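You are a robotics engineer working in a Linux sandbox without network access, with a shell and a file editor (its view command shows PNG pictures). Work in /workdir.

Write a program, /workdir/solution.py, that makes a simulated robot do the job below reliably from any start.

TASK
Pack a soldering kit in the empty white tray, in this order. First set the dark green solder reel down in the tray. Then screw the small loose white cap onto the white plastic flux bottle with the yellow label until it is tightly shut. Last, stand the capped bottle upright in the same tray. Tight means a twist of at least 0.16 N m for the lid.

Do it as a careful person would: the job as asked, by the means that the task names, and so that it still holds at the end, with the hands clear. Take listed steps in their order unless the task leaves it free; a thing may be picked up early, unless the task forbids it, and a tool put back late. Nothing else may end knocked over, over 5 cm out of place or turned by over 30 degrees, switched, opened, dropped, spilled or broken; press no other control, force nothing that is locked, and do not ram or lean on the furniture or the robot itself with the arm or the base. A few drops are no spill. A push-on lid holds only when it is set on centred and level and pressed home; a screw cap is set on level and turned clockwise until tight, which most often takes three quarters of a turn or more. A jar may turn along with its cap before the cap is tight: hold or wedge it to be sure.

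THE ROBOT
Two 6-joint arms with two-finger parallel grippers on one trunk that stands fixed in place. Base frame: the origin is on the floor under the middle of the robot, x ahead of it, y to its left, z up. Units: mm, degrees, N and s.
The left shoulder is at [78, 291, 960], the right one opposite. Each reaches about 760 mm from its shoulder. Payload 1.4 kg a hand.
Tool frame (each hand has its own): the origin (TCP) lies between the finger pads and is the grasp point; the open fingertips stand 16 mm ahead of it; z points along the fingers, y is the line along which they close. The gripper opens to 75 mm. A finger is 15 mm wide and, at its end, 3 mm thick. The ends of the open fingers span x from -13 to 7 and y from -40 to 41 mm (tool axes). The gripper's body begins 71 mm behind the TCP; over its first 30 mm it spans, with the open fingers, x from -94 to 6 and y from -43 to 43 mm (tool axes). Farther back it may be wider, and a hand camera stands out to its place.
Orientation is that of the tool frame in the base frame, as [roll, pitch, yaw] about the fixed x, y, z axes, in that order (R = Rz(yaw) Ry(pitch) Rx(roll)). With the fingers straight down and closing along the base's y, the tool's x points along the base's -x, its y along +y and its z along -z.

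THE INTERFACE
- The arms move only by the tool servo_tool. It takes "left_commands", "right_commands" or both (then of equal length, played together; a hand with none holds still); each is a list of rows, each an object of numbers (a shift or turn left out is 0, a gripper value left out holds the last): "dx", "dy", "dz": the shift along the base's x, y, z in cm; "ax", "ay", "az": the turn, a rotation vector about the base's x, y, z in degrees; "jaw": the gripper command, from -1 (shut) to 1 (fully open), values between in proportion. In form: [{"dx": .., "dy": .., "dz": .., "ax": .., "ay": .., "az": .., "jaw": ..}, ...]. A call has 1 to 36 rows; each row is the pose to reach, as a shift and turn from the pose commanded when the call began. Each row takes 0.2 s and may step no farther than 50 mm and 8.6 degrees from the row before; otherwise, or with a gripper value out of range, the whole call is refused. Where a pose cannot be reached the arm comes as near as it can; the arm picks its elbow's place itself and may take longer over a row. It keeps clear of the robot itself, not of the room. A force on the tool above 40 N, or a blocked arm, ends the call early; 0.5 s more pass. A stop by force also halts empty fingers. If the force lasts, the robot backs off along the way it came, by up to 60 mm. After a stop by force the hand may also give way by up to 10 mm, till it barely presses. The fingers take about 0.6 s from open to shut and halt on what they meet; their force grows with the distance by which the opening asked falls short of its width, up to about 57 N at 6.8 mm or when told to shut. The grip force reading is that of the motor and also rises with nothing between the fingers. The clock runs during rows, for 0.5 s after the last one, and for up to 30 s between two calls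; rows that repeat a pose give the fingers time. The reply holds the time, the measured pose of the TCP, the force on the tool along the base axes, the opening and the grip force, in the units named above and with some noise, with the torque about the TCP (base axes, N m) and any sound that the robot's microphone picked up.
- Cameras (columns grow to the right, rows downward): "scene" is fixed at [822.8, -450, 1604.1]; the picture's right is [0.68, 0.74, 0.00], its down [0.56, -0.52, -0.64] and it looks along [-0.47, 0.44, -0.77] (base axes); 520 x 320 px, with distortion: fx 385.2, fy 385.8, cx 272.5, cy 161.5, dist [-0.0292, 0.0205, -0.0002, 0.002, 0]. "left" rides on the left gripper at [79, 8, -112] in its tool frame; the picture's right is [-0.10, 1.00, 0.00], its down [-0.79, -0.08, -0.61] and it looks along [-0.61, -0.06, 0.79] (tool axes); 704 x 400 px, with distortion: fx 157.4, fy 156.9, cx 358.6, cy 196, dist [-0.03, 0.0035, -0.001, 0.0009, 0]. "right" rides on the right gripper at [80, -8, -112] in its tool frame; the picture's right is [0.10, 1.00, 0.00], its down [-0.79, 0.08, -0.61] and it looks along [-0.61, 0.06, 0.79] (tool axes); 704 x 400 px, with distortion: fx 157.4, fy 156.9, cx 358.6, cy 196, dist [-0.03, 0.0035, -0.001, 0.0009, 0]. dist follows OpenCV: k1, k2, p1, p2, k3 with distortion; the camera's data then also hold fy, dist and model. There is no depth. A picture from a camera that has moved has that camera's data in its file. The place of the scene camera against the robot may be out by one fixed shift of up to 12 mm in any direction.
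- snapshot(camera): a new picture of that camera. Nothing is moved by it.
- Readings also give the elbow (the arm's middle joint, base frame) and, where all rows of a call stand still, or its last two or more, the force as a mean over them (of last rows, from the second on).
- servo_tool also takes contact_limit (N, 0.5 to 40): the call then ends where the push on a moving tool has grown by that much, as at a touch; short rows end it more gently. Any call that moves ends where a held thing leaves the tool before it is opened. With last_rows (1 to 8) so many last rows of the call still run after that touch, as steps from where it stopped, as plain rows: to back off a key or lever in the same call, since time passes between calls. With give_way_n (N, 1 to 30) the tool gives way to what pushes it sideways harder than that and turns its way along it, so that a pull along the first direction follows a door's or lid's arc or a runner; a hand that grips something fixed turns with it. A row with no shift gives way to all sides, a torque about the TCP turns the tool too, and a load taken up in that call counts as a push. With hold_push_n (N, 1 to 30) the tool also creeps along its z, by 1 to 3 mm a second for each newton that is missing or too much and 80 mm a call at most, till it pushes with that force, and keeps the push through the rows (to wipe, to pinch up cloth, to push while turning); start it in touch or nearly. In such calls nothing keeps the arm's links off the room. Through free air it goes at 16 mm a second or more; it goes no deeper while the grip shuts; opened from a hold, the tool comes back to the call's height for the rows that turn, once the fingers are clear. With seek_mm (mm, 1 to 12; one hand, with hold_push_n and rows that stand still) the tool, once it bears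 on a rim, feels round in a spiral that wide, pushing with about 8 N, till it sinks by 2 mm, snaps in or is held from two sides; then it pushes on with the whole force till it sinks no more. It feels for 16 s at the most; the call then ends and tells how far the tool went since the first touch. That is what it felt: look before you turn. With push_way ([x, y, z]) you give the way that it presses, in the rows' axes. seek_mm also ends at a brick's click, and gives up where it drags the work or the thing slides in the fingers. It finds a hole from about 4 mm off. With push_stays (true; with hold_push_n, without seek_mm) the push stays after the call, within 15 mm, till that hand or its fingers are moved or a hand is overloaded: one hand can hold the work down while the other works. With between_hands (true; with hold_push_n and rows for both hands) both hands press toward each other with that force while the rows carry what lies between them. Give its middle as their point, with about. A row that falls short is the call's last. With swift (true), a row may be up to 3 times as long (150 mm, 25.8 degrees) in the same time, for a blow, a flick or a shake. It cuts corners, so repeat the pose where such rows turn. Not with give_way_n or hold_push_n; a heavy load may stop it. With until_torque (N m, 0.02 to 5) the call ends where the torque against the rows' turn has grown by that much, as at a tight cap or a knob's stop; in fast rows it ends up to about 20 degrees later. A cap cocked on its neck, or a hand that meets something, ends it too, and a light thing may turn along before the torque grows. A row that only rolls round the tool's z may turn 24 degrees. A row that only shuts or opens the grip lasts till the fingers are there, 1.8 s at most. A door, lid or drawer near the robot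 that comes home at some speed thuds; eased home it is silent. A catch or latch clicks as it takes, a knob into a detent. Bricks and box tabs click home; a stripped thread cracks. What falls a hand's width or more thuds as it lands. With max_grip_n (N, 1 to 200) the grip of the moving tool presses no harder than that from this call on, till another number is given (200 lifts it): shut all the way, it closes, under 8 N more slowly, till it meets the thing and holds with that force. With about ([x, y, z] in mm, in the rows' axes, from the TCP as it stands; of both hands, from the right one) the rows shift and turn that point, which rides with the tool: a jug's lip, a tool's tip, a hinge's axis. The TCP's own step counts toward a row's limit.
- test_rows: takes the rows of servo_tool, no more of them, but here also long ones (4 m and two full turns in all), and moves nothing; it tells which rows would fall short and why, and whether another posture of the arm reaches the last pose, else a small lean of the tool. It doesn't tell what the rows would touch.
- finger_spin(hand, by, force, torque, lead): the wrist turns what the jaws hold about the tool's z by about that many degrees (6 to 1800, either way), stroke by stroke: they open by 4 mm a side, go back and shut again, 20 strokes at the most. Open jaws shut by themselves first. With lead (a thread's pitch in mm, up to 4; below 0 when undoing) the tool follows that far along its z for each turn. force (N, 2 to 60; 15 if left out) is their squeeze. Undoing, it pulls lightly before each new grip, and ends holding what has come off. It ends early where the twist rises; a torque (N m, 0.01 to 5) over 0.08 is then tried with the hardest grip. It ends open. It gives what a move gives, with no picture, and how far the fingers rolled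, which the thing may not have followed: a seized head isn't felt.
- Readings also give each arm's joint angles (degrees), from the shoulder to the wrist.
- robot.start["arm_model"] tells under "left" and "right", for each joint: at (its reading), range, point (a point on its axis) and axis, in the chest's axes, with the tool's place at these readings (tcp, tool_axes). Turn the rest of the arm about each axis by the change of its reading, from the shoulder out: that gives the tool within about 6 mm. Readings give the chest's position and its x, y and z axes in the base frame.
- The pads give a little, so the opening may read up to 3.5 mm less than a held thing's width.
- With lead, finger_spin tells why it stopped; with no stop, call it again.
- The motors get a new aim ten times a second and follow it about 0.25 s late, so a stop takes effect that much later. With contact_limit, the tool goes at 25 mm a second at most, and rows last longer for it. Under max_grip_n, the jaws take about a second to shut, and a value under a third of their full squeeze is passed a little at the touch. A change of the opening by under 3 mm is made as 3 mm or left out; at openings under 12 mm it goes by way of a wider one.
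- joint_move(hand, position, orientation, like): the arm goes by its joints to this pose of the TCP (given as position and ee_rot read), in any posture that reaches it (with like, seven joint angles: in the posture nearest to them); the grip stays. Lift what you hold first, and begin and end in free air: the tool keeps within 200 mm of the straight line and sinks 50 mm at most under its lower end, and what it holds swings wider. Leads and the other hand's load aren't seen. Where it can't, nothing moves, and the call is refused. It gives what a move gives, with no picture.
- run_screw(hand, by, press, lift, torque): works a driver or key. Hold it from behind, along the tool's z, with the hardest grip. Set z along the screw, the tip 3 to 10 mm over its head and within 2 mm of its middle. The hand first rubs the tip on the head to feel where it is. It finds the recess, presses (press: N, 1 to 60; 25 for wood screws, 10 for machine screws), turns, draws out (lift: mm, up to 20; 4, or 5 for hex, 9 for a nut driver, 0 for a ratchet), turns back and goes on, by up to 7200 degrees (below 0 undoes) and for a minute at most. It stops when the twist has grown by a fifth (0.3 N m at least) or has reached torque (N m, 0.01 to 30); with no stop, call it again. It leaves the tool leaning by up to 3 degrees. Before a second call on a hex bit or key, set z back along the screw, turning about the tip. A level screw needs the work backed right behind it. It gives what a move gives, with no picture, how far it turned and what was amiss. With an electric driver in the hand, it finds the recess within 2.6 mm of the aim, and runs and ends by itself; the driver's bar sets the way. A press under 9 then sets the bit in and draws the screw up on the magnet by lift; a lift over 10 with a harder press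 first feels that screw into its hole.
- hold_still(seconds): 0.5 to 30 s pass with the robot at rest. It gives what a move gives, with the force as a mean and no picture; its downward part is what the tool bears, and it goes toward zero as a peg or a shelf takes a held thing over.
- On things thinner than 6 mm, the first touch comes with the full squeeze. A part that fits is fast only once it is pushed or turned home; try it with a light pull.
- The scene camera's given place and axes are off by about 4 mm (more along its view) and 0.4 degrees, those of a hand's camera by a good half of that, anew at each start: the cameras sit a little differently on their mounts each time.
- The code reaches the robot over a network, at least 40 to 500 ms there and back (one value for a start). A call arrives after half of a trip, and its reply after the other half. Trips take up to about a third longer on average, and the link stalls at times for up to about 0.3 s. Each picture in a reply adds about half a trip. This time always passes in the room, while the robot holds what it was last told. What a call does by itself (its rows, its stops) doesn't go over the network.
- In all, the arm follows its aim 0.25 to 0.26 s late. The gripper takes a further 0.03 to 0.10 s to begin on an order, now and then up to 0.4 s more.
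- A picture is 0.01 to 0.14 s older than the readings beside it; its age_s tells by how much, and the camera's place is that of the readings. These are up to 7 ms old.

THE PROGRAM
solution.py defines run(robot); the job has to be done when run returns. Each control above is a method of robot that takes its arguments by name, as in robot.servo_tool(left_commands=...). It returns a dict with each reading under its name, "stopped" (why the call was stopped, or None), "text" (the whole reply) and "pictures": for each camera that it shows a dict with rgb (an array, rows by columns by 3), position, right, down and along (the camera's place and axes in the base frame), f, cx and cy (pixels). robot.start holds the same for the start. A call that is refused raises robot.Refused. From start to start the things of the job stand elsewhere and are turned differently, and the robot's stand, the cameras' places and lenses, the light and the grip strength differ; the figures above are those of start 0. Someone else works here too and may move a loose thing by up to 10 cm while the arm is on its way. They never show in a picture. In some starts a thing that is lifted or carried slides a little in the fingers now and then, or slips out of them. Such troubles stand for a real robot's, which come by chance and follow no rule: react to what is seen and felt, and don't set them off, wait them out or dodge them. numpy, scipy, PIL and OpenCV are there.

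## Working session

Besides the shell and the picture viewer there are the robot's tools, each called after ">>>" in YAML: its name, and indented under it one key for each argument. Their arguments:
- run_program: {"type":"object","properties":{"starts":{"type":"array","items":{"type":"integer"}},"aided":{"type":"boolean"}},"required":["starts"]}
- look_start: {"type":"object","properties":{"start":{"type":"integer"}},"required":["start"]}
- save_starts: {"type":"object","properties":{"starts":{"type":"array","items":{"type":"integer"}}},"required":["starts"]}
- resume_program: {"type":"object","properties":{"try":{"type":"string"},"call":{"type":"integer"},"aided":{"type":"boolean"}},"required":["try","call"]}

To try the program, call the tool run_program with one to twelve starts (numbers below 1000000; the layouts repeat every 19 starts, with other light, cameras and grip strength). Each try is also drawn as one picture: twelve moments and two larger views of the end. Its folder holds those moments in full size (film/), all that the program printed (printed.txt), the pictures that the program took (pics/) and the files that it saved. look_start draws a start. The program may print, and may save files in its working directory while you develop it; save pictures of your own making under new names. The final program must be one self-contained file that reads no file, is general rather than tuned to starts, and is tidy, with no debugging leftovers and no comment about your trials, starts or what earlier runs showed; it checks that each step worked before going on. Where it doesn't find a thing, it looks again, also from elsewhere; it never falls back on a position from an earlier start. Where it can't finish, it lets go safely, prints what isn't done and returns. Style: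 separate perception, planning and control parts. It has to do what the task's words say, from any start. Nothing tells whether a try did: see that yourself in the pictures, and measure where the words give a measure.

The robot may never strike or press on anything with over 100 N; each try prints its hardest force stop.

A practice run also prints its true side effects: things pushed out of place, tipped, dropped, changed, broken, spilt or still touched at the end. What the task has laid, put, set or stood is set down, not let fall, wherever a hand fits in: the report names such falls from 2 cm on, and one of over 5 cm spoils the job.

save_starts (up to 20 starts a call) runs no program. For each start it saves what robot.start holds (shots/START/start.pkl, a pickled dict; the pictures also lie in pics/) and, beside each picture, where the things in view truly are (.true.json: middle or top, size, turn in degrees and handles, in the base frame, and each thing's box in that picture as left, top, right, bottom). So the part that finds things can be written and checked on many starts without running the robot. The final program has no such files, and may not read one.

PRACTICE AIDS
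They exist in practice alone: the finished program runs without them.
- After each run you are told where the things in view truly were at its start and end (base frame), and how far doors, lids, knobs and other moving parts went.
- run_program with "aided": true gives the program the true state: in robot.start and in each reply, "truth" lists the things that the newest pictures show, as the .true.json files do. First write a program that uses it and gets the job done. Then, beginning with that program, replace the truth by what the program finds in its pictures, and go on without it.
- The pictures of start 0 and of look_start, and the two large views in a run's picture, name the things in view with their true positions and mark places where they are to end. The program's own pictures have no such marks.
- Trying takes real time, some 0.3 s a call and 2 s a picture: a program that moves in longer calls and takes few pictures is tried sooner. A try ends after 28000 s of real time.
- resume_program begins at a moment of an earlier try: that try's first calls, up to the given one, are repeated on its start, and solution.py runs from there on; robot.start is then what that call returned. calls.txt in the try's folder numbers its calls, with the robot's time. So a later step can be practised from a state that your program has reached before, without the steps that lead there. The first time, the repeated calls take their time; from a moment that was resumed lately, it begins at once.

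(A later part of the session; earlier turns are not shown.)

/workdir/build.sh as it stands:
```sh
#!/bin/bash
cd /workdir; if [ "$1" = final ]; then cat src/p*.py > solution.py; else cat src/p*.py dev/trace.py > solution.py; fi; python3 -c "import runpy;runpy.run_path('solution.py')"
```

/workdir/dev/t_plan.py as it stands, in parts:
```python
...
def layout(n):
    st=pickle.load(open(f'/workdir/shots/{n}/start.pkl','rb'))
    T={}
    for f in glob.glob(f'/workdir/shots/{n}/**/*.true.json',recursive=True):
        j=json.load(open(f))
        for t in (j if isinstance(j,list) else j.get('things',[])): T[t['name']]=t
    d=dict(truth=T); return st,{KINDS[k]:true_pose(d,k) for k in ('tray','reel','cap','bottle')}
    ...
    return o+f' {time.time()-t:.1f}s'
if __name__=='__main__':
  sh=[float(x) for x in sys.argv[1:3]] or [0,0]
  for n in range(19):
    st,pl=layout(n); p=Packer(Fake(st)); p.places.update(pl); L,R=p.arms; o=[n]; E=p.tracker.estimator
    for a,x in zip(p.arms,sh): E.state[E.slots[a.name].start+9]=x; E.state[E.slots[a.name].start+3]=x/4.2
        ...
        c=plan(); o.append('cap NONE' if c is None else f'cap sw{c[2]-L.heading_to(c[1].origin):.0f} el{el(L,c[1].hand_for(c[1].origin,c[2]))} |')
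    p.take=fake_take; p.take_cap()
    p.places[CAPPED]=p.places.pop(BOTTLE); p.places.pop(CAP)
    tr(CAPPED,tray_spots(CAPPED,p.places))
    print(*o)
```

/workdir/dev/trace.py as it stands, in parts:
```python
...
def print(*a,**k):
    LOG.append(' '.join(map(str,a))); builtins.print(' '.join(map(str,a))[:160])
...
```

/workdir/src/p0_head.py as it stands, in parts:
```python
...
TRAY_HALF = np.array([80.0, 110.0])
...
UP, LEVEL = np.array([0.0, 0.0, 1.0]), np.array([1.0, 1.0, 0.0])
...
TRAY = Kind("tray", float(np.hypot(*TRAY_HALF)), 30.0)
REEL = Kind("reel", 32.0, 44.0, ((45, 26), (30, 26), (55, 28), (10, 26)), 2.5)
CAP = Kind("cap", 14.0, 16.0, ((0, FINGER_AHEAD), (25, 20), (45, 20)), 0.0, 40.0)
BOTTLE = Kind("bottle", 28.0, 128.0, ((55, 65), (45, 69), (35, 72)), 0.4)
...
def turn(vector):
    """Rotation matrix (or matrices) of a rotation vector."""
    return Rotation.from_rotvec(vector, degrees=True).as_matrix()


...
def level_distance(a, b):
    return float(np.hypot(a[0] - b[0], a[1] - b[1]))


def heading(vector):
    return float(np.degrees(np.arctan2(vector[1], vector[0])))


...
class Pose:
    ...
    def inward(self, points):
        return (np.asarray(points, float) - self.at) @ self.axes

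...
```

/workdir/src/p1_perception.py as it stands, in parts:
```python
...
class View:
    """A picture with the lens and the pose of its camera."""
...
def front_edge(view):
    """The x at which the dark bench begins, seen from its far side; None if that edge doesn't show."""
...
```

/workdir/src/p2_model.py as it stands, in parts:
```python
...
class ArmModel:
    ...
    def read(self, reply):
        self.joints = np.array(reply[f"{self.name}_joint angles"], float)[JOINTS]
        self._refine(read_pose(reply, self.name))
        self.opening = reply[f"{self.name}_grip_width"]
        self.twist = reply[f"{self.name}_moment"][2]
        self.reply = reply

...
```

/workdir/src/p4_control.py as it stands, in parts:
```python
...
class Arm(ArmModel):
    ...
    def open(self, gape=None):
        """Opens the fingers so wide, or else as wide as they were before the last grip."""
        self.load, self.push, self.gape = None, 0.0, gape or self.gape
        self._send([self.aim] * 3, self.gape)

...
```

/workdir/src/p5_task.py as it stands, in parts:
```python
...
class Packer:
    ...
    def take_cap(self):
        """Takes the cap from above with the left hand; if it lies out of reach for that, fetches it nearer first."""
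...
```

View /workdir/runs/029_start19/film.png

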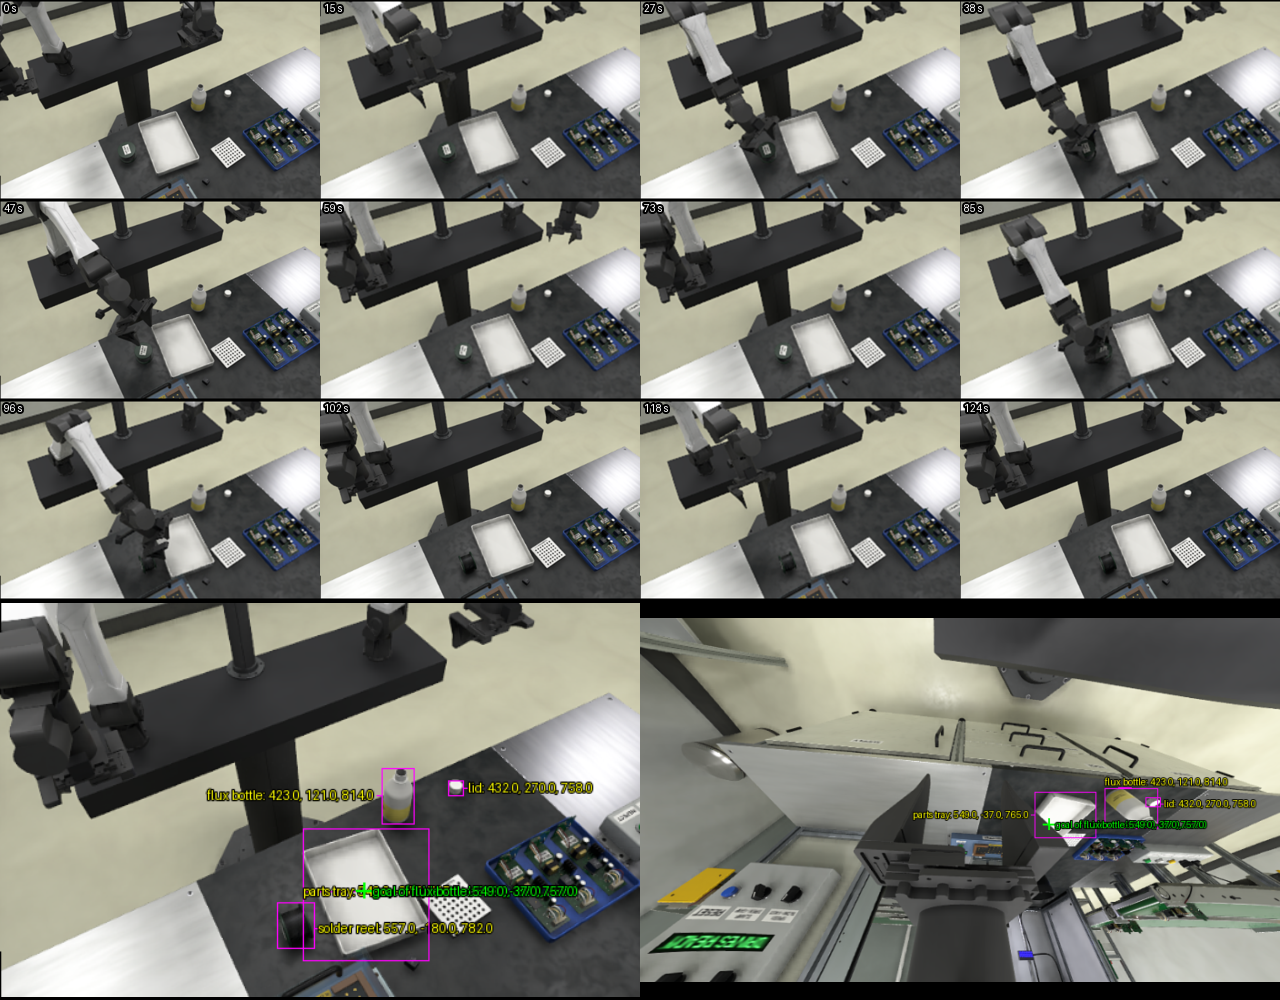

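```bash
cd /workdir && grep -E "\* call|take|close_on|recover|^d " runs/029_start19/trace.txt | sed 's/  */ /g' | cut -c1-130; grep -h "\* call 1[0-9] " runs/02[4-9]*/trace.txt | wc -l;  grep "\* call" runs/02[4-8]*/trace.txt | grep -vE "lid|flux" | sed 's/  */ /g; s/.trace.txt//' | cut -c6-110
```

```text
 21.3 take reel [12]
 34.3 close_on reel [22]
 42.2 * call 29 solder reel [514.0, -173.0, 772.0] tilt 0 yaw 143.0
 42.2 * call 29 parts tray [549.0, -37.0, 765.0] tilt 0 yaw 81.0
 42.2 recover [29]
d -25 reel [514.0, -173.0, 772.0] tilt 0 yaw 143.0 z [750.0, 794.0] d -60 tray [549.0, -37.0, 765.0] 81.0 0
 72.7 take reel [48]
 85.0 close_on reel [57]
 93.2 * call 64 solder reel [557.0, -180.0, 782.0] tilt 90 yaw 174.0
 93.2 recover [64]
d -10 reel [557.0, -180.0, 782.0] tilt 90 yaw 174.0 z [740.0, 824.0] d -60 tray [549.0, -37.0, 765.0] 81.0 0
10
024_start2: 33.7 * call 14 solder reel [564.0, -347.0, 772.0] tilt 0 yaw -53.0
024_start3: 29.4 * call 14 solder reel [435.0, -272.0, 772.0] tilt 0 yaw -162.0
025_start7: 149.1 * call 90 solder reel [394.0, -109.0, 776.0] tilt 0 yaw -119.0
025_start8: 27.6 * call 14 solder reel [486.0, -485.0, 772.0] tilt 0 yaw -52.0
026_start10: 30.0 * call 14 solder reel [506.0, -467.0, 772.0] tilt 0 yaw -44.0
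026_start7: 30.9 * call 14 solder reel [390.0, -356.0, 772.0] tilt 0 yaw 176.0
027_start15: 29.9 * call 14 solder reel [432.0, -279.0, 772.0] tilt 0 yaw 58.0
027_start21: 97.9 * call 61 solder reel [454.0, -70.0, 776.0] tilt 0 yaw -44.0
027_start32: 30.9 * call 14 solder reel [479.0, -261.0, 772.0] tilt 0 yaw 93.0
028_start22: 30.7 * call 14 solder reel [570.0, -264.0, 772.0] tilt 0 yaw -159.0
```

```bash
cd /workdir && ./build.sh && cat > dev/t_rand.py <<'E'
src=open('/workdir/dev/t_plan.py').read()
src=src.replace("for n in range(19):\n    st,pl=layout(n);","for n in range(int(sys.argv[1]),int(sys.argv[2])):\n    st,pl,sh=rand(n);").replace("sh=[float(x) for x in sys.argv[1:3]] or [0,0]","pass")
src=src.replace("if __name__=='__main__':",'''def rand(n):
    g=np.random.default_rng(n); st,pl=layout(n%19); edge=front_edge(View(st['pictures']['scene'])); dx=edge-316
    while True:
        U=g.uniform
        q={TRAY:Pose(np.array([U(385,510)+dx,U(-190,20),750]),turn(U(0,180)*UP)),REEL:Pose(np.array([U(355,620)+dx,U(-490,-190),750])),
           BOTTLE:Pose(np.array([U(370,500)+dx,U(40,210),750])),CAP:Pose(np.array([U(370,520)+dx,U(160,280),750]))}
        ok=all(np.max(np.abs(q[TRAY].inward(q[k].at)[:2])-TRAY_HALF)>k.radius+20 for k in (REEL,BOTTLE,CAP)) and level_distance(q[BOTTLE].at,q[CAP].at)>65
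        if ok: break
    sh=g.normal(0,9,2); print('#',n,*[np.int32(v.at[:2]) for v in q.values()],round(heading(q[TRAY].axes[:,0])),sh.round(),end=' ')
    return st,q,sh
if __name__=='__main__':''')
src=src.replace("p.take=fake_take; p.take_cap()","p.take=fake_take\n    try: p.take_cap()\n    except Setback as e: o.append(str(e))")
exec(src)
E
(OMP_NUM_THREADS=1 python3 dev/t_rand.py 0 200 > /tmp/r1.txt 2>&1 &) ; echo
```

```text
(no output)
```

>>> run_program:
  starts: [30,33,34,36,37,38,39,40,41,42,43,44]
  aided: true

```text
start 30: the program ran to its end; ended at 280 s after 171 calls; force stops 0; side effects: none; picture: runs/030_start30/film.png
truly, at the start (base frame, mm): solder reel middle [560.0, -228.0, 772.0], turned -153.0 degrees; parts tray middle [486.0, -13.0, 765.0], turned -85.0 degrees; flux bottle middle [496.0, 170.0, 814.0], turned 95.0 degrees; lid middle [490.0, 239.0, 758.0], turned -90.0 degrees
truly, at the end (base frame, mm): solder reel middle [433.0, -21.0, 776.0], turned -124.0 degrees; parts tray middle [486.0, -13.0, 765.0], turned -85.0 degrees; flux bottle middle [523.0, 6.0, 818.0], turned 73.0 degrees
truly, parts that move: inspect button slides from 0 (shut) to 3 (open) mm: -0 at the start, -0 to -0 on the way, -0 at the end; tester hood turns from 0 (shut) to 92 (open) degrees: -0 at the start, -0 to -0 on the way, -0 at the end; test button slides from 0 (shut) to 3 (open) mm: -0 at the start, -0 to -0 on the way, -0 at the end; tool drawer slides from 0 (shut) to 380 (open) mm: 0 at the start, 0 to 0 on the way, 0 at the end; spares drawer slides from 0 (shut) to 380 (open) mm: 0 at the start, 0 to 0 on the way, 0 at the end; read code button slides from 0 (shut) to 3 (open) mm: -0 at the start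, -0 to -0 on the way, -0 at the end; calibrate button slides from 0 (shut) to 3 (open) mm: -0 at the start, -0 to -0 on the way, -0 at the end
The cap is tight: both hands felt at least 0.41 N m.
The kit is packed.

start 33: the program ran to its end; ended at 324 s after 191 calls; force stops 0; side effects: flux bottle tipped; picture: runs/030_start33/film.png
truly, at the start (base frame, mm): solder reel middle [578.0, -311.0, 772.0], turned -159.0 degrees; parts tray middle [500.0, -67.0, 765.0], turned 123.0 degrees; flux bottle middle [477.0, 151.0, 814.0], turned -34.0 degrees; lid middle [519.0, 220.0, 758.0], turned -90.0 degrees
truly, at the end (base frame, mm): solder reel middle [454.0, -97.0, 776.0], turned -131.0 degrees; parts tray middle [500.0, -67.0, 765.0], turned 123.0 degrees; flux bottle middle [409.0, 230.0, 778.0], turned 117.0 degrees; lid middle [517.0, 219.0, 758.0], turned -111.0 degrees
truly, parts that move: inspect button slides from 0 (shut) to 3 (open) mm: -0 at the start, -0 to -0 on the way, -0 at the end; read code button slides from 0 (shut) to 3 (open) mm: -0 at the start, -0 to -0 on the way, -0 at the end; tester hood turns from 0 (shut) to 92 (open) degrees: -0 at the start, -0 to -0 on the way, -0 at the end; test button slides from 0 (shut) to 3 (open) mm: -0 at the start, -0 to -0 on the way, -0 at the end; tool drawer slides from 0 (shut) to 380 (open) mm: 0 at the start, 0 to 0 on the way, 0 at the end; spares drawer slides from 0 (shut) to 380 (open) mm: 0 at the start, 0 to 0 on the way, 0 at the end; calibrate button slides from 0 (shut) to 3 (open) mm: -0 at the start, -0 to -0 on the way, -0 at the end; stock cupboard door turns from 0 (shut) to 110 (open) degrees: 0 at the start, 0 to 0 on the way, 0 at the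 end
While trying to screw the cap tightly onto the bottle: the cap won't go onto the neck.
While trying to screw the cap tightly onto the bottle: the bottle is no longer where it was.
While trying to screw the cap tightly onto the bottle: the bottle is nowhere to be seen.
While trying to screw the cap tightly onto the bottle: the bottle is nowhere to be seen.
While trying to screw the cap tightly onto the bottle: the bottle is nowhere to be seen.
Not done: screw the cap tightly onto the bottle; stand the capped bottle in the tray; check the packed kit.

start 34: the program ran to its end; ended at 283 s after 171 calls; force stops 0; side effects: none; picture: runs/030_start34/film.png
truly, at the start (base frame, mm): solder reel middle [384.0, -204.0, 772.0], turned 51.0 degrees; parts tray middle [430.0, -38.0, 765.0], turned 86.0 degrees; flux bottle middle [402.0, 142.0, 814.0], turned 150.0 degrees; lid middle [415.0, 270.0, 758.0], turned -90.0 degrees
truly, at the end (base frame, mm): solder reel middle [474.0, -44.0, 776.0], turned 67.0 degrees; parts tray middle [430.0, -38.0, 765.0], turned 86.0 degrees; flux bottle middle [388.0, -20.0, 818.0], turned 119.0 degrees; lid middle [388.0, -20.0, 877.0], turned -46.0 degrees; test button middle [655.0, -360.0, 794.0], slid to -0.0 (shut 0.0, open 3.0)
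truly, parts that move: inspect button slides from 0 (shut) to 3 (open) mm: -0 at the start, -0 to -0 on the way, -0 at the end; read code button slides from 0 (shut) to 3 (open) mm: -0 at the start, -0 to -0 on the way, -0 at the end; calibrate button slides from 0 (shut) to 3 (open) mm: -0 at the start, -0 to -0 on the way, -0 at the end; tester hood turns from 0 (shut) to 92 (open) degrees: -0 at the start, -0 to -0 on the way, -0 at the end; test button slides from 0 (shut) to 3 (open) mm: -0 at the start, -0 to -0 on the way, -0 at the end; tool drawer slides from 0 (shut) to 380 (open) mm: 0 at the start, 0 to 0 on the way, 0 at the end; spares drawer slides from 0 (shut) to 380 (open) mm: 0 at the start, 0 to 0 on the way, 0 at the end
The cap is tight: both hands felt at least 0.39 N m.
The kit is packed.

start 36: the program ran to its end; ended at 73 s after 47 calls; force stops 0; side effects: none; picture: runs/030_start36/film.png
truly, at the start (base frame, mm): solder reel middle [558.0, -274.0, 772.0], turned -151.0 degrees; parts tray middle [517.0, -125.0, 765.0], turned -97.0 degrees; flux bottle middle [548.0, 192.0, 814.0], turned -65.0 degrees; lid middle [472.0, 220.0, 758.0], turned -90.0 degrees
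truly, at the end (base frame, mm): solder reel middle [566.0, -128.0, 776.0], turned -104.0 degrees; parts tray middle [517.0, -125.0, 765.0], turned -97.0 degrees; flux bottle middle [548.0, 192.0, 814.0], turned -65.0 degrees; plug-in relay middle [755.0, -85.0, 759.0], turned -70.0 degrees; calibration plate middle [697.0, 45.0, 757.0], turned -86.0 degrees; tester hood middle [773.0, -265.0, 837.0], turned to -0.0 degrees (shut 0.0, open 92.0); tool drawer middle [592.0, -153.0, 578.0], slid to 0.0 (shut 0.0, open 380.0); test button middle [755.0, -410.0, 794.0], slid to -0.0 (shut 0.0, open 3.0); lid middle [472.0, 220.0, 758.0], turned -90.0 degrees; power board middle [747.0, 182.0, 781.0], turned -90.0 degrees; power board middle [747.0, 255.0, 781.0], turned -92.0 degrees; plug-in relay middle [765.0, 244.0, 771.0], turned -92.0 degrees; board tray middle [747.0, 255.0, 761.0], turned -90.0 degrees; spares drawer middle [590.0, -153.0, 398.0], slid to 0.0 (shut 0.0, open 380.0)
truly, parts that move: tester hood turns from 0 (shut) to 92 (open) degrees: -0 at the start, -0 to -0 on the way, -0 at the end; tool drawer slides from 0 (shut) to 380 (open) mm: 0 at the start, 0 to 0 on the way, 0 at the end; test button slides from 0 (shut) to 3 (open) mm: -0 at the start, -0 to -0 on the way, -0 at the end; spares drawer slides from 0 (shut) to 380 (open) mm: 0 at the start, 0 to 0 on the way, 0 at the end
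While trying to set the reel down in the tray: the reel is no longer where it was.
spot(*self.arms, [at] + self.free_spots(bottle, at), self.places)
                                           ~~~~~~~~~~~~~~~^^^^^^^^^^^^
  File "solution.py", line 1382, in free_spots
    return bench_spots(kind, near, self.places, self.edge)
  File "solution.py", line 1122, in bench_spots
    free &= np.linalg.norm(spots - place.at, axis=1) > kind.radius + other.radius + 35.0
                           ~~~~~~^~~~~~~~~~
ValueError: operands could not be broadcast together with shapes (0,) (3,)

start 37: the program ran to its end; ended at 329 s after 187 calls; force stops 0; side effects: none; picture: runs/030_start37/film.png
truly, at the start (base frame, mm): solder reel middle [542.0, -199.0, 772.0], turned 134.0 degrees; parts tray middle [499.0, -60.0, 765.0], turned -90.0 degrees; flux bottle middle [472.0, 140.0, 814.0], turned -119.0 degrees; lid middle [469.0, 270.0, 758.0], turned -90.0 degrees
truly, at the end (base frame, mm): solder reel middle [449.0, -60.0, 776.0], turned 164.0 degrees; parts tray middle [499.0, -60.0, 765.0], turned -90.0 degrees; flux bottle middle [536.0, -75.0, 818.0], turned -143.0 degrees; lid middle [536.0, -75.0, 877.0], turned 5.0 degrees
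truly, parts that move: tester hood turns from 0 (shut) to 92 (open) degrees: -0 at the start, -0 to -0 on the way, -0 at the end; test button slides from 0 (shut) to 3 (open) mm: -0 at the start, -0 to -0 on the way, -0 at the end; tool drawer slides from 0 (shut) to 380 (open) mm: 0 at the start, 0 to 0 on the way, 0 at the end; inspect button slides from 0 (shut) to 3 (open) mm: -0 at the start, -0 to -0 on the way, -0 at the end; read code button slides from 0 (shut) to 3 (open) mm: -0 at the start, -0 to -0 on the way, -0 at the end; spares drawer slides from 0 (shut) to 380 (open) mm: 0 at the start, 0 to 0 on the way, 0 at the end; stock cupboard door turns from 0 (shut) to 110 (open) degrees: 0 at the start, 0 to 0 on the way, 0 at the end
While trying to set the reel down in the tray: the reel is no longer where it was.
While trying to set the reel down in the tray: the reel is no longer where it was.
The cap is tight: both hands felt at least 0.43 N m.
The kit is packed.

start 38: the program ran to its end; ended at 271 s after 137 calls; force stops 0; side effects: none; picture: runs/030_start38/film.png
truly, at the start (base frame, mm): solder reel middle [483.0, -223.0, 772.0], turned 173.0 degrees; parts tray middle [512.0, -75.0, 765.0], turned 81.0 degrees; flux bottle middle [423.0, 121.0, 814.0], turned -31.0 degrees; lid middle [432.0, 270.0, 758.0], turned -90.0 degrees
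truly, at the end (base frame, mm): solder reel middle [555.0, -82.0, 776.0], turned -154.0 degrees; parts tray middle [512.0, -75.0, 765.0], turned 81.0 degrees; flux bottle middle [461.0, -67.0, 818.0], turned -56.0 degrees; lid middle [461.0, -67.0, 877.0], turned 39.0 degrees
truly, parts that move: inspect button slides from 0 (shut) to 3 (open) mm: -0 at the start, -0 to -0 on the way, -0 at the end; tester hood turns from 0 (shut) to 92 (open) degrees: -0 at the start, -0 to -0 on the way, -0 at the end; test button slides from 0 (shut) to 3 (open) mm: -0 at the start, -0 to -0 on the way, -0 at the end; tool drawer slides from 0 (shut) to 380 (open) mm: 0 at the start, 0 to 0 on the way, 0 at the end; spares drawer slides from 0 (shut) to 380 (open) mm: 0 at the start, 0 to 0 on the way, 0 at the end; stock cupboard door turns from 0 (shut) to 110 (open) degrees: 0 at the start, 0 to 0 on the way, 0 at the end; read code button slides from 0 (shut) to 3 (open) mm: -0 at the start, -0 to -0 on the way, -0 at the end
The cap is tight: both hands felt at least 0.43 N m.
The kit is packed.

start 39: the program ran to its end; ended at 258 s after 148 calls; force stops 0; side effects: none; picture: runs/030_start39/film.png
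truly, at the start (base frame, mm): solder reel middle [414.0, -371.0, 772.0], turned -179.0 degrees; parts tray middle [503.0, -118.0, 765.0], turned 131.0 degrees; flux bottle middle [400.0, 160.0, 814.0], turned 100.0 degrees; lid middle [490.0, 172.0, 758.0], turned -90.0 degrees
truly, at the end (base frame, mm): solder reel middle [464.0, -151.0, 776.0], turned -148.0 degrees; parts tray middle [503.0, -118.0, 765.0], turned 131.0 degrees; flux bottle middle [544.0, -105.0, 818.0], turned 94.0 degrees; lid middle [544.0, -105.0, 877.0], turned 98.0 degrees
truly, parts that move: inspect button slides from 0 (shut) to 3 (open) mm: -0 at the start, -0 to -0 on the way, -0 at the end; read code button slides from 0 (shut) to 3 (open) mm: -0 at the start, -0 to -0 on the way, -0 at the end; tester hood turns from 0 (shut) to 92 (open) degrees: -0 at the start, -0 to -0 on the way, -0 at the end; test button slides from 0 (shut) to 3 (open) mm: -0 at the start, -0 to -0 on the way, -0 at the end; tool drawer slides from 0 (shut) to 380 (open) mm: 0 at the start, 0 to 0 on the way, 0 at the end; spares drawer slides from 0 (shut) to 380 (open) mm: 0 at the start, 0 to 0 on the way, 0 at the end
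The cap is tight: both hands felt at least 0.43 N m.
The kit is packed.

start 40: the program ran to its end; ended at 234 s after 139 calls; force stops 0; side effects: none; picture: runs/030_start40/film.png
truly, at the start (base frame, mm): solder reel middle [503.0, -334.0, 772.0], turned -52.0 degrees; parts tray middle [509.0, -69.0, 765.0], turned -87.0 degrees; flux bottle middle [491.0, 200.0, 814.0], turned 155.0 degrees; lid middle [468.0, 270.0, 758.0], turned -90.0 degrees
truly, at the end (base frame, mm): solder reel middle [459.0, -70.0, 776.0], turned -34.0 degrees; parts tray middle [509.0, -69.0, 765.0], turned -87.0 degrees; flux bottle middle [546.0, -52.0, 818.0], turned 127.0 degrees; lid middle [546.0, -52.0, 877.0], turned -14.0 degrees
truly, parts that move: tester hood turns from 0 (shut) to 92 (open) degrees: -0 at the start, -0 to -0 on the way, -0 at the end; test button slides from 0 (shut) to 3 (open) mm: -0 at the start, -0 to -0 on the way, -0 at the end; tool drawer slides from 0 (shut) to 380 (open) mm: 0 at the start, 0 to 0 on the way, 0 at the end; spares drawer slides from 0 (shut) to 380 (open) mm: 0 at the start, 0 to 0 on the way, 0 at the end; stock cupboard door turns from 0 (shut) to 110 (open) degrees: 0 at the start, 0 to 0 on the way, 0 at the end; inspect button slides from 0 (shut) to 3 (open) mm: -0 at the start, -0 to -0 on the way, -0 at the end
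The cap is tight: both hands felt at least 0.34 N m.
The kit is packed.

start 41: the program ran to its end; ended at 337 s after 200 calls; force stops 0; side effects: none; picture: runs/030_start41/film.png
truly, at the start (base frame, mm): solder reel middle [508.0, -288.0, 772.0], turned -156.0 degrees; parts tray middle [549.0, -96.0, 765.0], turned 161.0 degrees; flux bottle middle [500.0, 151.0, 814.0], turned -88.0 degrees; lid middle [432.0, 270.0, 758.0], turned -90.0 degrees; calibration plate middle [657.0, 95.0, 757.0], turned -86.0 degrees
truly, at the end (base frame, mm): solder reel middle [529.0, -143.0, 776.0], turned -166.0 degrees; parts tray middle [549.0, -96.0, 765.0], turned 161.0 degrees; flux bottle middle [585.0, -70.0, 818.0], turned -110.0 degrees
truly, parts that move: inspect button slides from 0 (shut) to 3 (open) mm: -0 at the start, -0 to -0 on the way, -0 at the end; tester hood turns from 0 (shut) to 92 (open) degrees: -0 at the start, -0 to -0 on the way, -0 at the end; test button slides from 0 (shut) to 3 (open) mm: -0 at the start, -0 to -0 on the way, -0 at the end; tool drawer slides from 0 (shut) to 380 (open) mm: 0 at the start, 0 to 0 on the way, 0 at the end; spares drawer slides from 0 (shut) to 380 (open) mm: 0 at the start, 0 to 0 on the way, 0 at the end; read code button slides from 0 (shut) to 3 (open) mm: -0 at the start, -0 to -0 on the way, -0 at the end; stock cupboard door turns from 0 (shut) to 110 (open) degrees: 0 at the start, 0 to 0 on the way, 0 at the end
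While trying to set the reel down in the tray: the right arm was stopped: stopped in row 6 (right hand): the held thing left the tool; the commanded pose is now
The cap is tight: both hands felt at least 0.43 N m.
The kit is packed.

start 42: the program ran to its end; ended at 271 s after 143 calls; force stops 0; side effects: none; picture: runs/030_start42/film.png
truly, at the start (base frame, mm): solder reel middle [535.0, -391.0, 772.0], turned 174.0 degrees; parts tray middle [546.0, -30.0, 765.0], turned -13.0 degrees; flux bottle middle [474.0, 150.0, 814.0], turned -133.0 degrees; lid middle [540.0, 239.0, 758.0], turned -90.0 degrees
truly, at the end (base frame, mm): solder reel middle [530.0, -80.0, 776.0], turned -148.0 degrees; parts tray middle [546.0, -30.0, 765.0], turned -13.0 degrees; flux bottle middle [541.0, 14.0, 818.0], turned -170.0 degrees
truly, parts that move: tester hood turns from 0 (shut) to 92 (open) degrees: -0 at the start, -0 to -0 on the way, -0 at the end; test button slides from 0 (shut) to 3 (open) mm: -0 at the start, -0 to -0 on the way, -0 at the end; tool drawer slides from 0 (shut) to 380 (open) mm: 0 at the start, 0 to 0 on the way, 0 at the end; spares drawer slides from 0 (shut) to 380 (open) mm: 0 at the start, 0 to 0 on the way, 0 at the end; inspect button slides from 0 (shut) to 3 (open) mm: -0 at the start, -0 to -0 on the way, -0 at the end
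The cap is tight: both hands felt at least 0.46 N m.
The kit is packed.

start 43: the program ran to its end; ended at 232 s after 135 calls; force stops 0; side effects: none; picture: runs/030_start43/film.png
truly, at the start (base frame, mm): solder reel middle [534.0, -414.0, 772.0], turned -112.0 degrees; parts tray middle [462.0, -157.0, 765.0], turned 0.0 degrees; flux bottle middle [423.0, 74.0, 814.0], turned 72.0 degrees; lid middle [418.0, 170.0, 758.0], turned -90.0 degrees
truly, at the end (base frame, mm): solder reel middle [458.0, -206.0, 776.0], turned -86.0 degrees; parts tray middle [462.0, -157.0, 765.0], turned 0.0 degrees; flux bottle middle [477.0, -117.0, 818.0], turned 49.0 degrees; lid middle [477.0, -117.0, 877.0], turned -10.0 degrees
truly, parts that move: inspect button slides from 0 (shut) to 3 (open) mm: -0 at the start, -0 to -0 on the way, -0 at the end; read code button slides from 0 (shut) to 3 (open) mm: -0 at the start, -0 to -0 on the way, -0 at the end; calibrate button slides from 0 (shut) to 3 (open) mm: -0 at the start, -0 to -0 on the way, -0 at the end; tester hood turns from 0 (shut) to 92 (open) degrees: -0 at the start, -0 to -0 on the way, -0 at the end; tool drawer slides from 0 (shut) to 380 (open) mm: 0 at the start, 0 to 0 on the way, 0 at the end; test button slides from 0 (shut) to 3 (open) mm: -0 at the start, -0 to -0 on the way, -0 at the end; spares drawer slides from 0 (shut) to 380 (open) mm: 0 at the start, 0 to 0 on the way, 0 at the end; stock cupboard door turns from 0 (shut) to 110 (open) degrees: 0 at the start, 0 to 0 on the way, 0 at the end
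The cap is tight: both hands felt at least 0.48 N m.
The kit is packed.

start 44: the program ran to its end; ended at 224 s after 136 calls; force stops 0; side effects: none; picture: runs/030_start44/film.png
truly, at the start (base frame, mm): solder reel middle [587.0, -333.0, 772.0], turned 163.0 degrees; parts tray middle [521.0, -128.0, 765.0], turned 8.0 degrees; flux bottle middle [486.0, 188.0, 814.0], turned -115.0 degrees; lid middle [501.0, 270.0, 758.0], turned -90.0 degrees
truly, at the end (base frame, mm): solder reel middle [526.0, -174.0, 776.0], turned 162.0 degrees; parts tray middle [521.0, -128.0, 765.0], turned 8.0 degrees; flux bottle middle [502.0, -91.0, 818.0], turned -150.0 degrees; lid middle [502.0, -91.0, 877.0], turned -3.0 degrees
truly, parts that move: tester hood turns from 0 (shut) to 92 (open) degrees: -0 at the start, -0 to -0 on the way, -0 at the end; test button slides from 0 (shut) to 3 (open) mm: -0 at the start, -0 to -0 on the way, -0 at the end; tool drawer slides from 0 (shut) to 380 (open) mm: 0 at the start, 0 to 0 on the way, 0 at the end; spares drawer slides from 0 (shut) to 380 (open) mm: 0 at the start, 0 to 0 on the way, 0 at the end; inspect button slides from 0 (shut) to 3 (open) mm: -0 at the start, -0 to -0 on the way, -0 at the end; read code button slides from 0 (shut) to 3 (open) mm: -0 at the start, -0 to -0 on the way, -0 at the end; calibrate button slides from 0 (shut) to 3 (open) mm: -0 at the start, -0 to -0 on the way, -0 at the end; stock cupboard door turns from 0 (shut) to 110 (open) degrees: 0 at the start, 0 to 0 on the way, 0 at the end
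The cap is tight: both hands felt at least 0.31 N m.
The kit is packed.
```

```bash
cd /workdir; sed -n '/take_cap/,/nowhere/p' runs/030_start33/trace.txt | sed 's/  */ /g; s/ sag.*//; s/\.0\([],]\)/\1/g' | cut -c1-150 | head -110
```

```text
 60.2 take_cap [41]
 60.2 take cap [41]
 60.2 travel right [ 270. -380. 1000.] [41]
 67.7 travel left [520.3 218.7 796. ] [43]
 74.9 look 17 left bottle[ 1.8 -0.5 0. ] cap[ 2.3 -1.4 0. ] 
 76.8 look 18 left bottle[ 2. -0.1 0. ] cap[ 2.6 -0.7 0. ] 
 80.1 look 19 left bottle[1.7 0.1 0. ] cap[ 2.6 -0.5 0. ] 
 83.5 close_on cap [52]
 85.3 width 26.5
 85.3 bring_cap [53]
 85.3 look 20 left cap[1.4 0.9 1. ] bottle[1.6 1.2 0. ] | load [ 2.5 -0. 16. ] tilt 0.2
 87.1 # call 55 in hand [ 4.2 -0.9 9.8] tilt 0 believed [ 2.4 -0.1 8. ] z 752.0 w 26.5
 89.8 look 21 left cap[1.7 0.9 1.7] bottle[1.9 1.1 0. ] | load [ 2.5 0. 16. ] tilt 0.2
 89.8 travel left [479.9 154.3 914. ] [58]
 93.7 # call 59 in hand [ 1.6 -0.6 9.6] tilt 0 believed [ 2.5 -0. 8. ] z 896.0 w 26.5
 93.7 look 22 left cap[-0.1 0.9 1.9] bottle[0.1 1.2 0. ] | load [ 2.6 -0. 16. ] tilt 0.2
 95.7 seat_cap 65.54519625255703 [61]
 95.7 look 23 left cap[0.2 0.2 1.2] bottle[0.3 0.6 0. ] | load [ 3.1 -0.1 16. ] tilt 0.2
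 100.9 cap [-0.1 -1.5 4.1] az 66 rel 0.0 [-1. -1. 72.] Mz -0.01 0.0
 100.9 miss 24 [ 1.1 0.9 -0. ] true [ 1. 1. -72.] tilt 1
 100.9 press_cap 872.0 [64]
 103.0 cap [ 1.2 -2.7 7.7] az 66 rel 0.0 [ 0. -1. 72.] Mz -0.03 -0.04
 108.2 # call 66 in hand [3.8 0.4 8.4] tilt 0 believed [ 3.1 -0.2 8.2] z 878.0 w 26.5
 108.2 cap [-0.4 -0.8 3.6] az 66 rel 0.0 [ 0. 2. 72.] Mz 0.0 -0.02
 108.2 miss 25 [ 0.1 -2.8 -0. ] true [ 0. -2. -72.] tilt 1
 113.5 cap [-0.2 -2.4 4.2] az 65 rel 0.0 [ 1. 1. 72.] Mz -0.03 -0.03
 113.5 miss 26 [-0.3 -1.9 -0. ] true [ -1. -1. -72.] tilt 1
 118.8 cap [-0.5 -0.8 3.7] az 66 rel 0.0 [ 1. 1. 72.] Mz 0.0 -0.03
 118.8 miss 27 [-0.3 -1.6 -0. ] true [ -1. -1. -72.] tilt 1
 124.1 cap [-0.4 -1.8 3.9] az 66 rel 0.0 [ 1. 0. 72.] Mz 0.0 -0.03
 124.1 miss 28 [-1.5 -0.9 -0. ] true [ -1. 0. -72.] tilt 1
 129.4 cap [-0.2 -0.6 3.7] az 66 rel 0.0 [-2. 1. 72.] Mz 0.0 -0.01
 129.4 miss 29 [ 1.3 -1.8 -0. ] true [ 2. -1. -72.] tilt 0
 134.7 cap [-1.3 -3.5 3.7] az 65 rel 0.0 [ 0. 0. 71.] Mz -0.02 -0.05
 134.7 miss 30 [-0.4 -1.5 -0. ] true [ 0. 0. -71.] tilt 2
 140.3 cap [-0.1 -1.2 4.2] az 66 rel 0.0 [ 1. 2. 72.] Mz 0.0 -0.08
 140.3 miss 31 [-1.4 -1.8 -0. ] true [ -1. -2. -72.] tilt 1
 145.7 cap [ 0.3 -1.1 3.9] az 66 rel 0.0 [-1. 2. 72.] Mz 0.0 -0.04
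 145.7 miss 32 [ 1.1 -2. -0. ] true [ 1. -2. -72.] tilt 1
 150.9 cap [-0.3 -1.9 3.5] az 65 rel 0.0 [ 1. 1. 72.] Mz -0.05 -0.02
 150.9 miss 33 [-1.6 -1.4 -0. ] true [ -1. -1. -72.] tilt 1
 156.4 cap [ 0.9 -2.1 4. ] az 66 rel 0.0 [-1. 1. 72.] Mz 0.01 0.02
 156.4 miss 34 [ 0.3 -1.6 -0. ] true [ 1. -1. -72.] tilt 1
 161.7 cap [ 0.8 -2.1 3.9] az 66 rel 0.0 [ 0. 1. 72.] Mz -0.03 0.0
 161.7 miss 35 [ 0.9 -2. -0. ] true [ 0. -1. -72.] tilt 1
While trying to screw the cap tightly onto the bottle: the cap won't go onto the neck.
 161.7 recover [87]
 161.7 put_back left [87]
 163.2 travel left [520.5 220.6 786.9] [88]
 166.5 * call 89 flux bottle [420, 209, 778] tilt 90 yaw 116.0
 166.5 * call 90 flux bottle [417, 214, 778] tilt 90 yaw 117.0
 166.5 look 36 left cap[1.6 1.3 1.1] | load [ 2.7 0.1 16.9] tilt 0.2
 166.5 set_down left [518. 220. 750.] 10.090027009930354 [90]
 169.6 * call 91 flux bottle [409, 230, 778] tilt 89 yaw 117.0
 178.0 look 37 scene reel[1.9 2.2 0. ] tray[1.5 2. 0. ] 
 178.0 travel left [ 270. 380. 1000.] [99]
 185.9 look 38 scene reel[1.9 1.9 0. ] cap[ 2. -2.6 0. ] tray[1.5 2. 0. ] 
 185.9 cap_bottle [101]
 185.9 make_capping_room bottle [101]
 185.9 take_cap [101]
 185.9 take cap [101]
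 187.6 travel left [518. 217.4 796. ] [102]
 194.9 look 39 left cap[ 2. -1.8 0. ] 
 198.6 look 40 left cap[ 1.9 -1.7 0. ] 
 203.1 look 41 left cap[ 2.4 -0.4 0. ] 
 206.7 close_on cap [113]
 208.8 width 26.5
 208.8 bring_cap [114]
 208.8 look 42 left cap[1.1 0.5 0.6] | load [-0.4 -0.1 16. ] tilt -0.6
 211.2 # call 116 in hand [0.4 0.3 9.9] tilt 0 believed [-0.3 -0.1 8. ] z 753.0 w 26.5
 212.7 look 43 left cap[1. 0.6 1.9] | load [-0.3 0. 16. ] tilt -0.6
 212.7 travel left [478.3 151.6 914. ] [118]
 216.7 # call 119 in hand [-1.7 -0.2 12.3] tilt 0 believed [-0.2 0. 8. ] z 893.0 w 26.5
 216.7 look 44 left cap[-0.2 0.5 0.1] | load [-1. 0.1 20.4] tilt 0.0
While trying to screw the cap tightly onto the bottle: the bottle is no longer where it was.
 216.7 recover [120]
 216.7 put_back left [120]
 218.7 travel left [517. 220.1 790.4] [121]
 222.7 # call 122 in hand [ 1. 0.2 12.3] tilt 1 believed [-1. 0.1 12.4] z 771.0 w 26.5
 222.7 look 45 left cap[1.4 1.9 0.1] reel[ 2.8 -0.4 0. ] tray[1.4 1.7 0. ] | load [-1. -0. 20.4] tilt 0.0
 222.7 set_down left [518. 220. 750.] -9.909972990069646 [123]
 234.7 look 46 scene reel[1.6 1.3 0. ] tray[1.4 1.8 0. ] 
 234.7 travel left [ 270. 380. 1000.] [132]
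 242.6 look 47 scene reel[1.6 1.2 0. ] cap[ 1.9 -1.4 0. ] tray[1.4 1.8 0. ] 
 242.6 cap_bottle [134]
 242.6 look 48 scene reel[1.6 1.2 0. ] cap[ 2.1 -0.9 0. ] tray[1.4 1.8 0. ] 
 242.6 travel left [400. 200. 970.] [135]
 247.6 look 49 left reel[ 2.4 -0.8 0. ] cap[ 2.6 -0.4 0. ] tray[1.3 1.5 0. ] 
 247.6 travel left [350. 350. 960.] [137]
 251.4 look 50 left cap[-0.3 -1.2 0. ] 
 251.4 travel left [ 270. 380. 1000.] [139]
 254.1 look 51 left reel[1.4 2. 0. ] tray[1.3 1.5 0. ] 
 254.1 travel right [ 400. -200. 970.] [141]
 258.7 look 52 right reel[ 1.1 -0.1 0. ] cap[-0.5 -0.7 0. ] tray[1.3 1.3 0. ] 
 258.7 travel right [ 350. -350. 960.] [143]
 262.3 look 53 right tray[1.2 1.4 0. ] 
 262.3 travel right [ 270. -380. 1000.] [145]
 264.8 look 54 right reel[-0. -0.5 0. ] cap[-2.4 -1. 0. ] tray[1.3 1.3 0. ] 
While trying to screw the cap tightly onto the bottle: the bottle is nowhere to be seen.
```

```bash
cd /workdir && tail -1 runs/030_start36/trace.txt; tail -1 runs/030_start33/trace.txt; for s in 36 37; do sed -n '/pack reel/,/close_on/p' runs/030_start$s/trace.txt | sed 's/  */ /g; s/ sag.*//; s/\.0\([],]\)/\1/g' | cut -c1-150; done; grep -c . /tmp/r1.txt; grep -E "NO|no place|Error" /tmp/r1.txt | cut -c1-260
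```

```text
  72.9  edge 532.0 offsets [ 0.1 -0.1  0.1  3.4  0.3  1.7 -1.1  0.3 -0.4 15.7  0.6 -1.3] [-0.6  0.2  0.4  1.9 -1.2 -2.4 -0.6  0.1 -0.5  7.6  0.1  0.7] [-0.6 -5.7 -2.9  0.1  0.2 -0.3] cpu 10 323.4  edge 380.0 offsets [ 0.4 -0.2  0.2  0.3  2.  -1.2  2.2  2.1 -3.6  0.6 -3.   0.6] [-0.8  0.3 -0.  -1.7 -1.2 -4.5 -0.7 -0.9 -0.3 -5.8  1.8  2.3] [-1.3 -2.6  4.5  0.1  0.3 -0.1] cpu 29 24.4 pack reel [12]
 24.4 transfer reel [12]
 24.4 take reel [12]
 25.9 travel right [ 556.8 -274.1 824. ] [13]
 30.6 * call 14 solder reel [485, -312, 772] tilt 0 yaw -144.0
 30.6 look 9 right bottle[-1.9 1.6 0. ] tray[-0.6 0.1 0. ] 
While trying to set the reel down in the tray: the reel is no longer where it was.
 30.6 recover [15]
 36.2 look 10 scene bottle[-0.7 1. 0. ] reel[-1. 2.9 0. ] cap[0.2 1.3 0. ] tray[-0.7 0.7 0. ] 
 36.2 travel right [ 270. -380. 1000.] [20]
 40.4 look 11 scene bottle[-0.8 0.9 0. ] reel[-0.3 2. 0. ] cap[0.2 1.1 0. ] tray[-0.7 1. 0. ] 
 40.4 pack reel [22]
 40.4 transfer reel [22]
 40.4 take reel [22]
 41.9 travel right [ 484.7 -310. 824. ] [23]
 46.5 look 12 right bottle[-1.3 1.1 0. ] reel[0.3 1. 0. ] tray[-0.6 1.3 0. ] 
 49.5 look 13 right bottle[-0.2 0.4 0. ] reel[ 0.1 -0.3 0. ] tray[-0.4 1.5 0. ] 
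 51.2 look 14 right tray[-0.6 1.3 0. ] 
 53.6 close_on reel [31]
 22.4 pack reel [12]
 22.4 transfer reel [12]
 22.4 take reel [12]
 24.0 travel left [665.6 188.1 824. ] [13]
 30.7 look 9 left 
While trying to set the reel down in the tray: the reel is no longer where it was.
 30.7 recover [15]
 37.0 look 10 scene bottle[-0.1 -0.3 0. ] reel[ 3.3 -4.7 0. ] cap[ 0.3 -0.6 0. ] tray[ 3.3 -0.2 0. ] 
 37.0 travel left [ 270. 380. 1000.] [20]
 44.3 look 11 scene bottle[ 0. -0.3 0. ] reel[ 2.4 -3.4 0. ] cap[ 0.4 -0.6 0. ] tray[ 3.4 -0.3 0. ] 
 44.3 pack reel [22]
 44.3 transfer reel [22]
 44.3 take reel [22]
 45.9 travel right [ 544.4 -202.4 824. ] [23]
 50.6 * call 24 solder reel [507, -273, 772] tilt 0 yaw 135.0
 50.6 * call 25 solder reel [503, -281, 772] tilt 0 yaw 135.0
 50.6 look 12 right bottle[-0. 0.3 0. ] tray[3.7 0.3 0. ] 
While trying to set the reel down in the tray: the reel is no longer where it was.
 50.6 recover [25]
 56.4 look 13 scene bottle[0.6 0.2 0. ] reel[-0.3 -3.4 0. ] cap[0.8 0.1 0. ] tray[3.7 0.4 0. ] 
 56.4 travel right [ 270. -380. 1000.] [30]
 60.5 look 14 scene bottle[0.7 0.2 0. ] reel[ 0.7 -2.5 0. ] cap[0.9 0.1 0. ] tray[3.7 0.2 0. ] 
 60.5 pack reel [32]
 60.5 transfer reel [32]
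 60.5 take reel [32]
 62.1 travel right [ 503.7 -283.5 824. ] [33]
 66.6 look 15 right reel[ 2.4 -0.1 0. ] tray[3.9 0.8 0. ] 
 69.7 look 16 right reel[ 2.6 -0.9 0. ] tray[3.9 1. 0. ] 
 72.9 look 17 right reel[ 5.1 -1.5 0. ] tray[3.9 0.9 0. ] 
 74.8 close_on reel [42]
200
# 55 [ 558 -118] [ 478 -388] [492 205] [570 220] 108 [-12.  10.] 55 reel r t45 sw0/0 el133/119 | bott l t55 sw0/0 el132/135 | moved 16 | gap 100 in35 z994 out35 0.1s hold sw0 el85 screw el[67, 46, 51] | cap: NONE moved 0 | cap NONE capp l t55 sw0/0 el135/57 |
# 60 [ 481 -184] [ 673 -231] [497 204] [574 207] 10 [9. 5.] 60 reel r t45 sw40/0 el52/130 | gap 85 in34 z993 out34 0.1s hold sw0 el86 screw el[70, 50, 54] | cap: NONE moved 0 | cap NONE capp l t55 sw0/0 el136/91 |
# 97 [577 -99] [ 722 -436] [575  45] [485 202] 94 [-12.  10.] 97 reel r t55 sw0/0 el60/120 | bott l t55 sw0/0 el94/135 | moved 249 | gap 99 in37 z995 out37 0.1s hold sw0 el63 screw el[68, 46, 51] | cap sw-40 el65 | capped bottle: NONE
# 116 [ 569 -163] [ 638 -430] [585  56] [478 200] 138 [-16. -16.] 116 reel r t45 sw0/20 el72/107 | bott l t55 sw0/0 el91/136 | moved 247 | gap 100 in35 z991 out35 0.1s hold sw0 el57 screw el[70, 50, 55] | cap sw-40 el66 | capped bottle: NONE
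# 141 [ 560 -128] [ 656 -426] [443 184] [527 176] 71 [-10. -18.] 141 reel r t45 sw0/20 el63/79 | gap 70 in33 z989 out33 0.1s hold sw0 el98 screw el[82, 66, 69] | cap: NONE moved 0 | cap NONE capp l t55 sw0/0 el143/75 |
```

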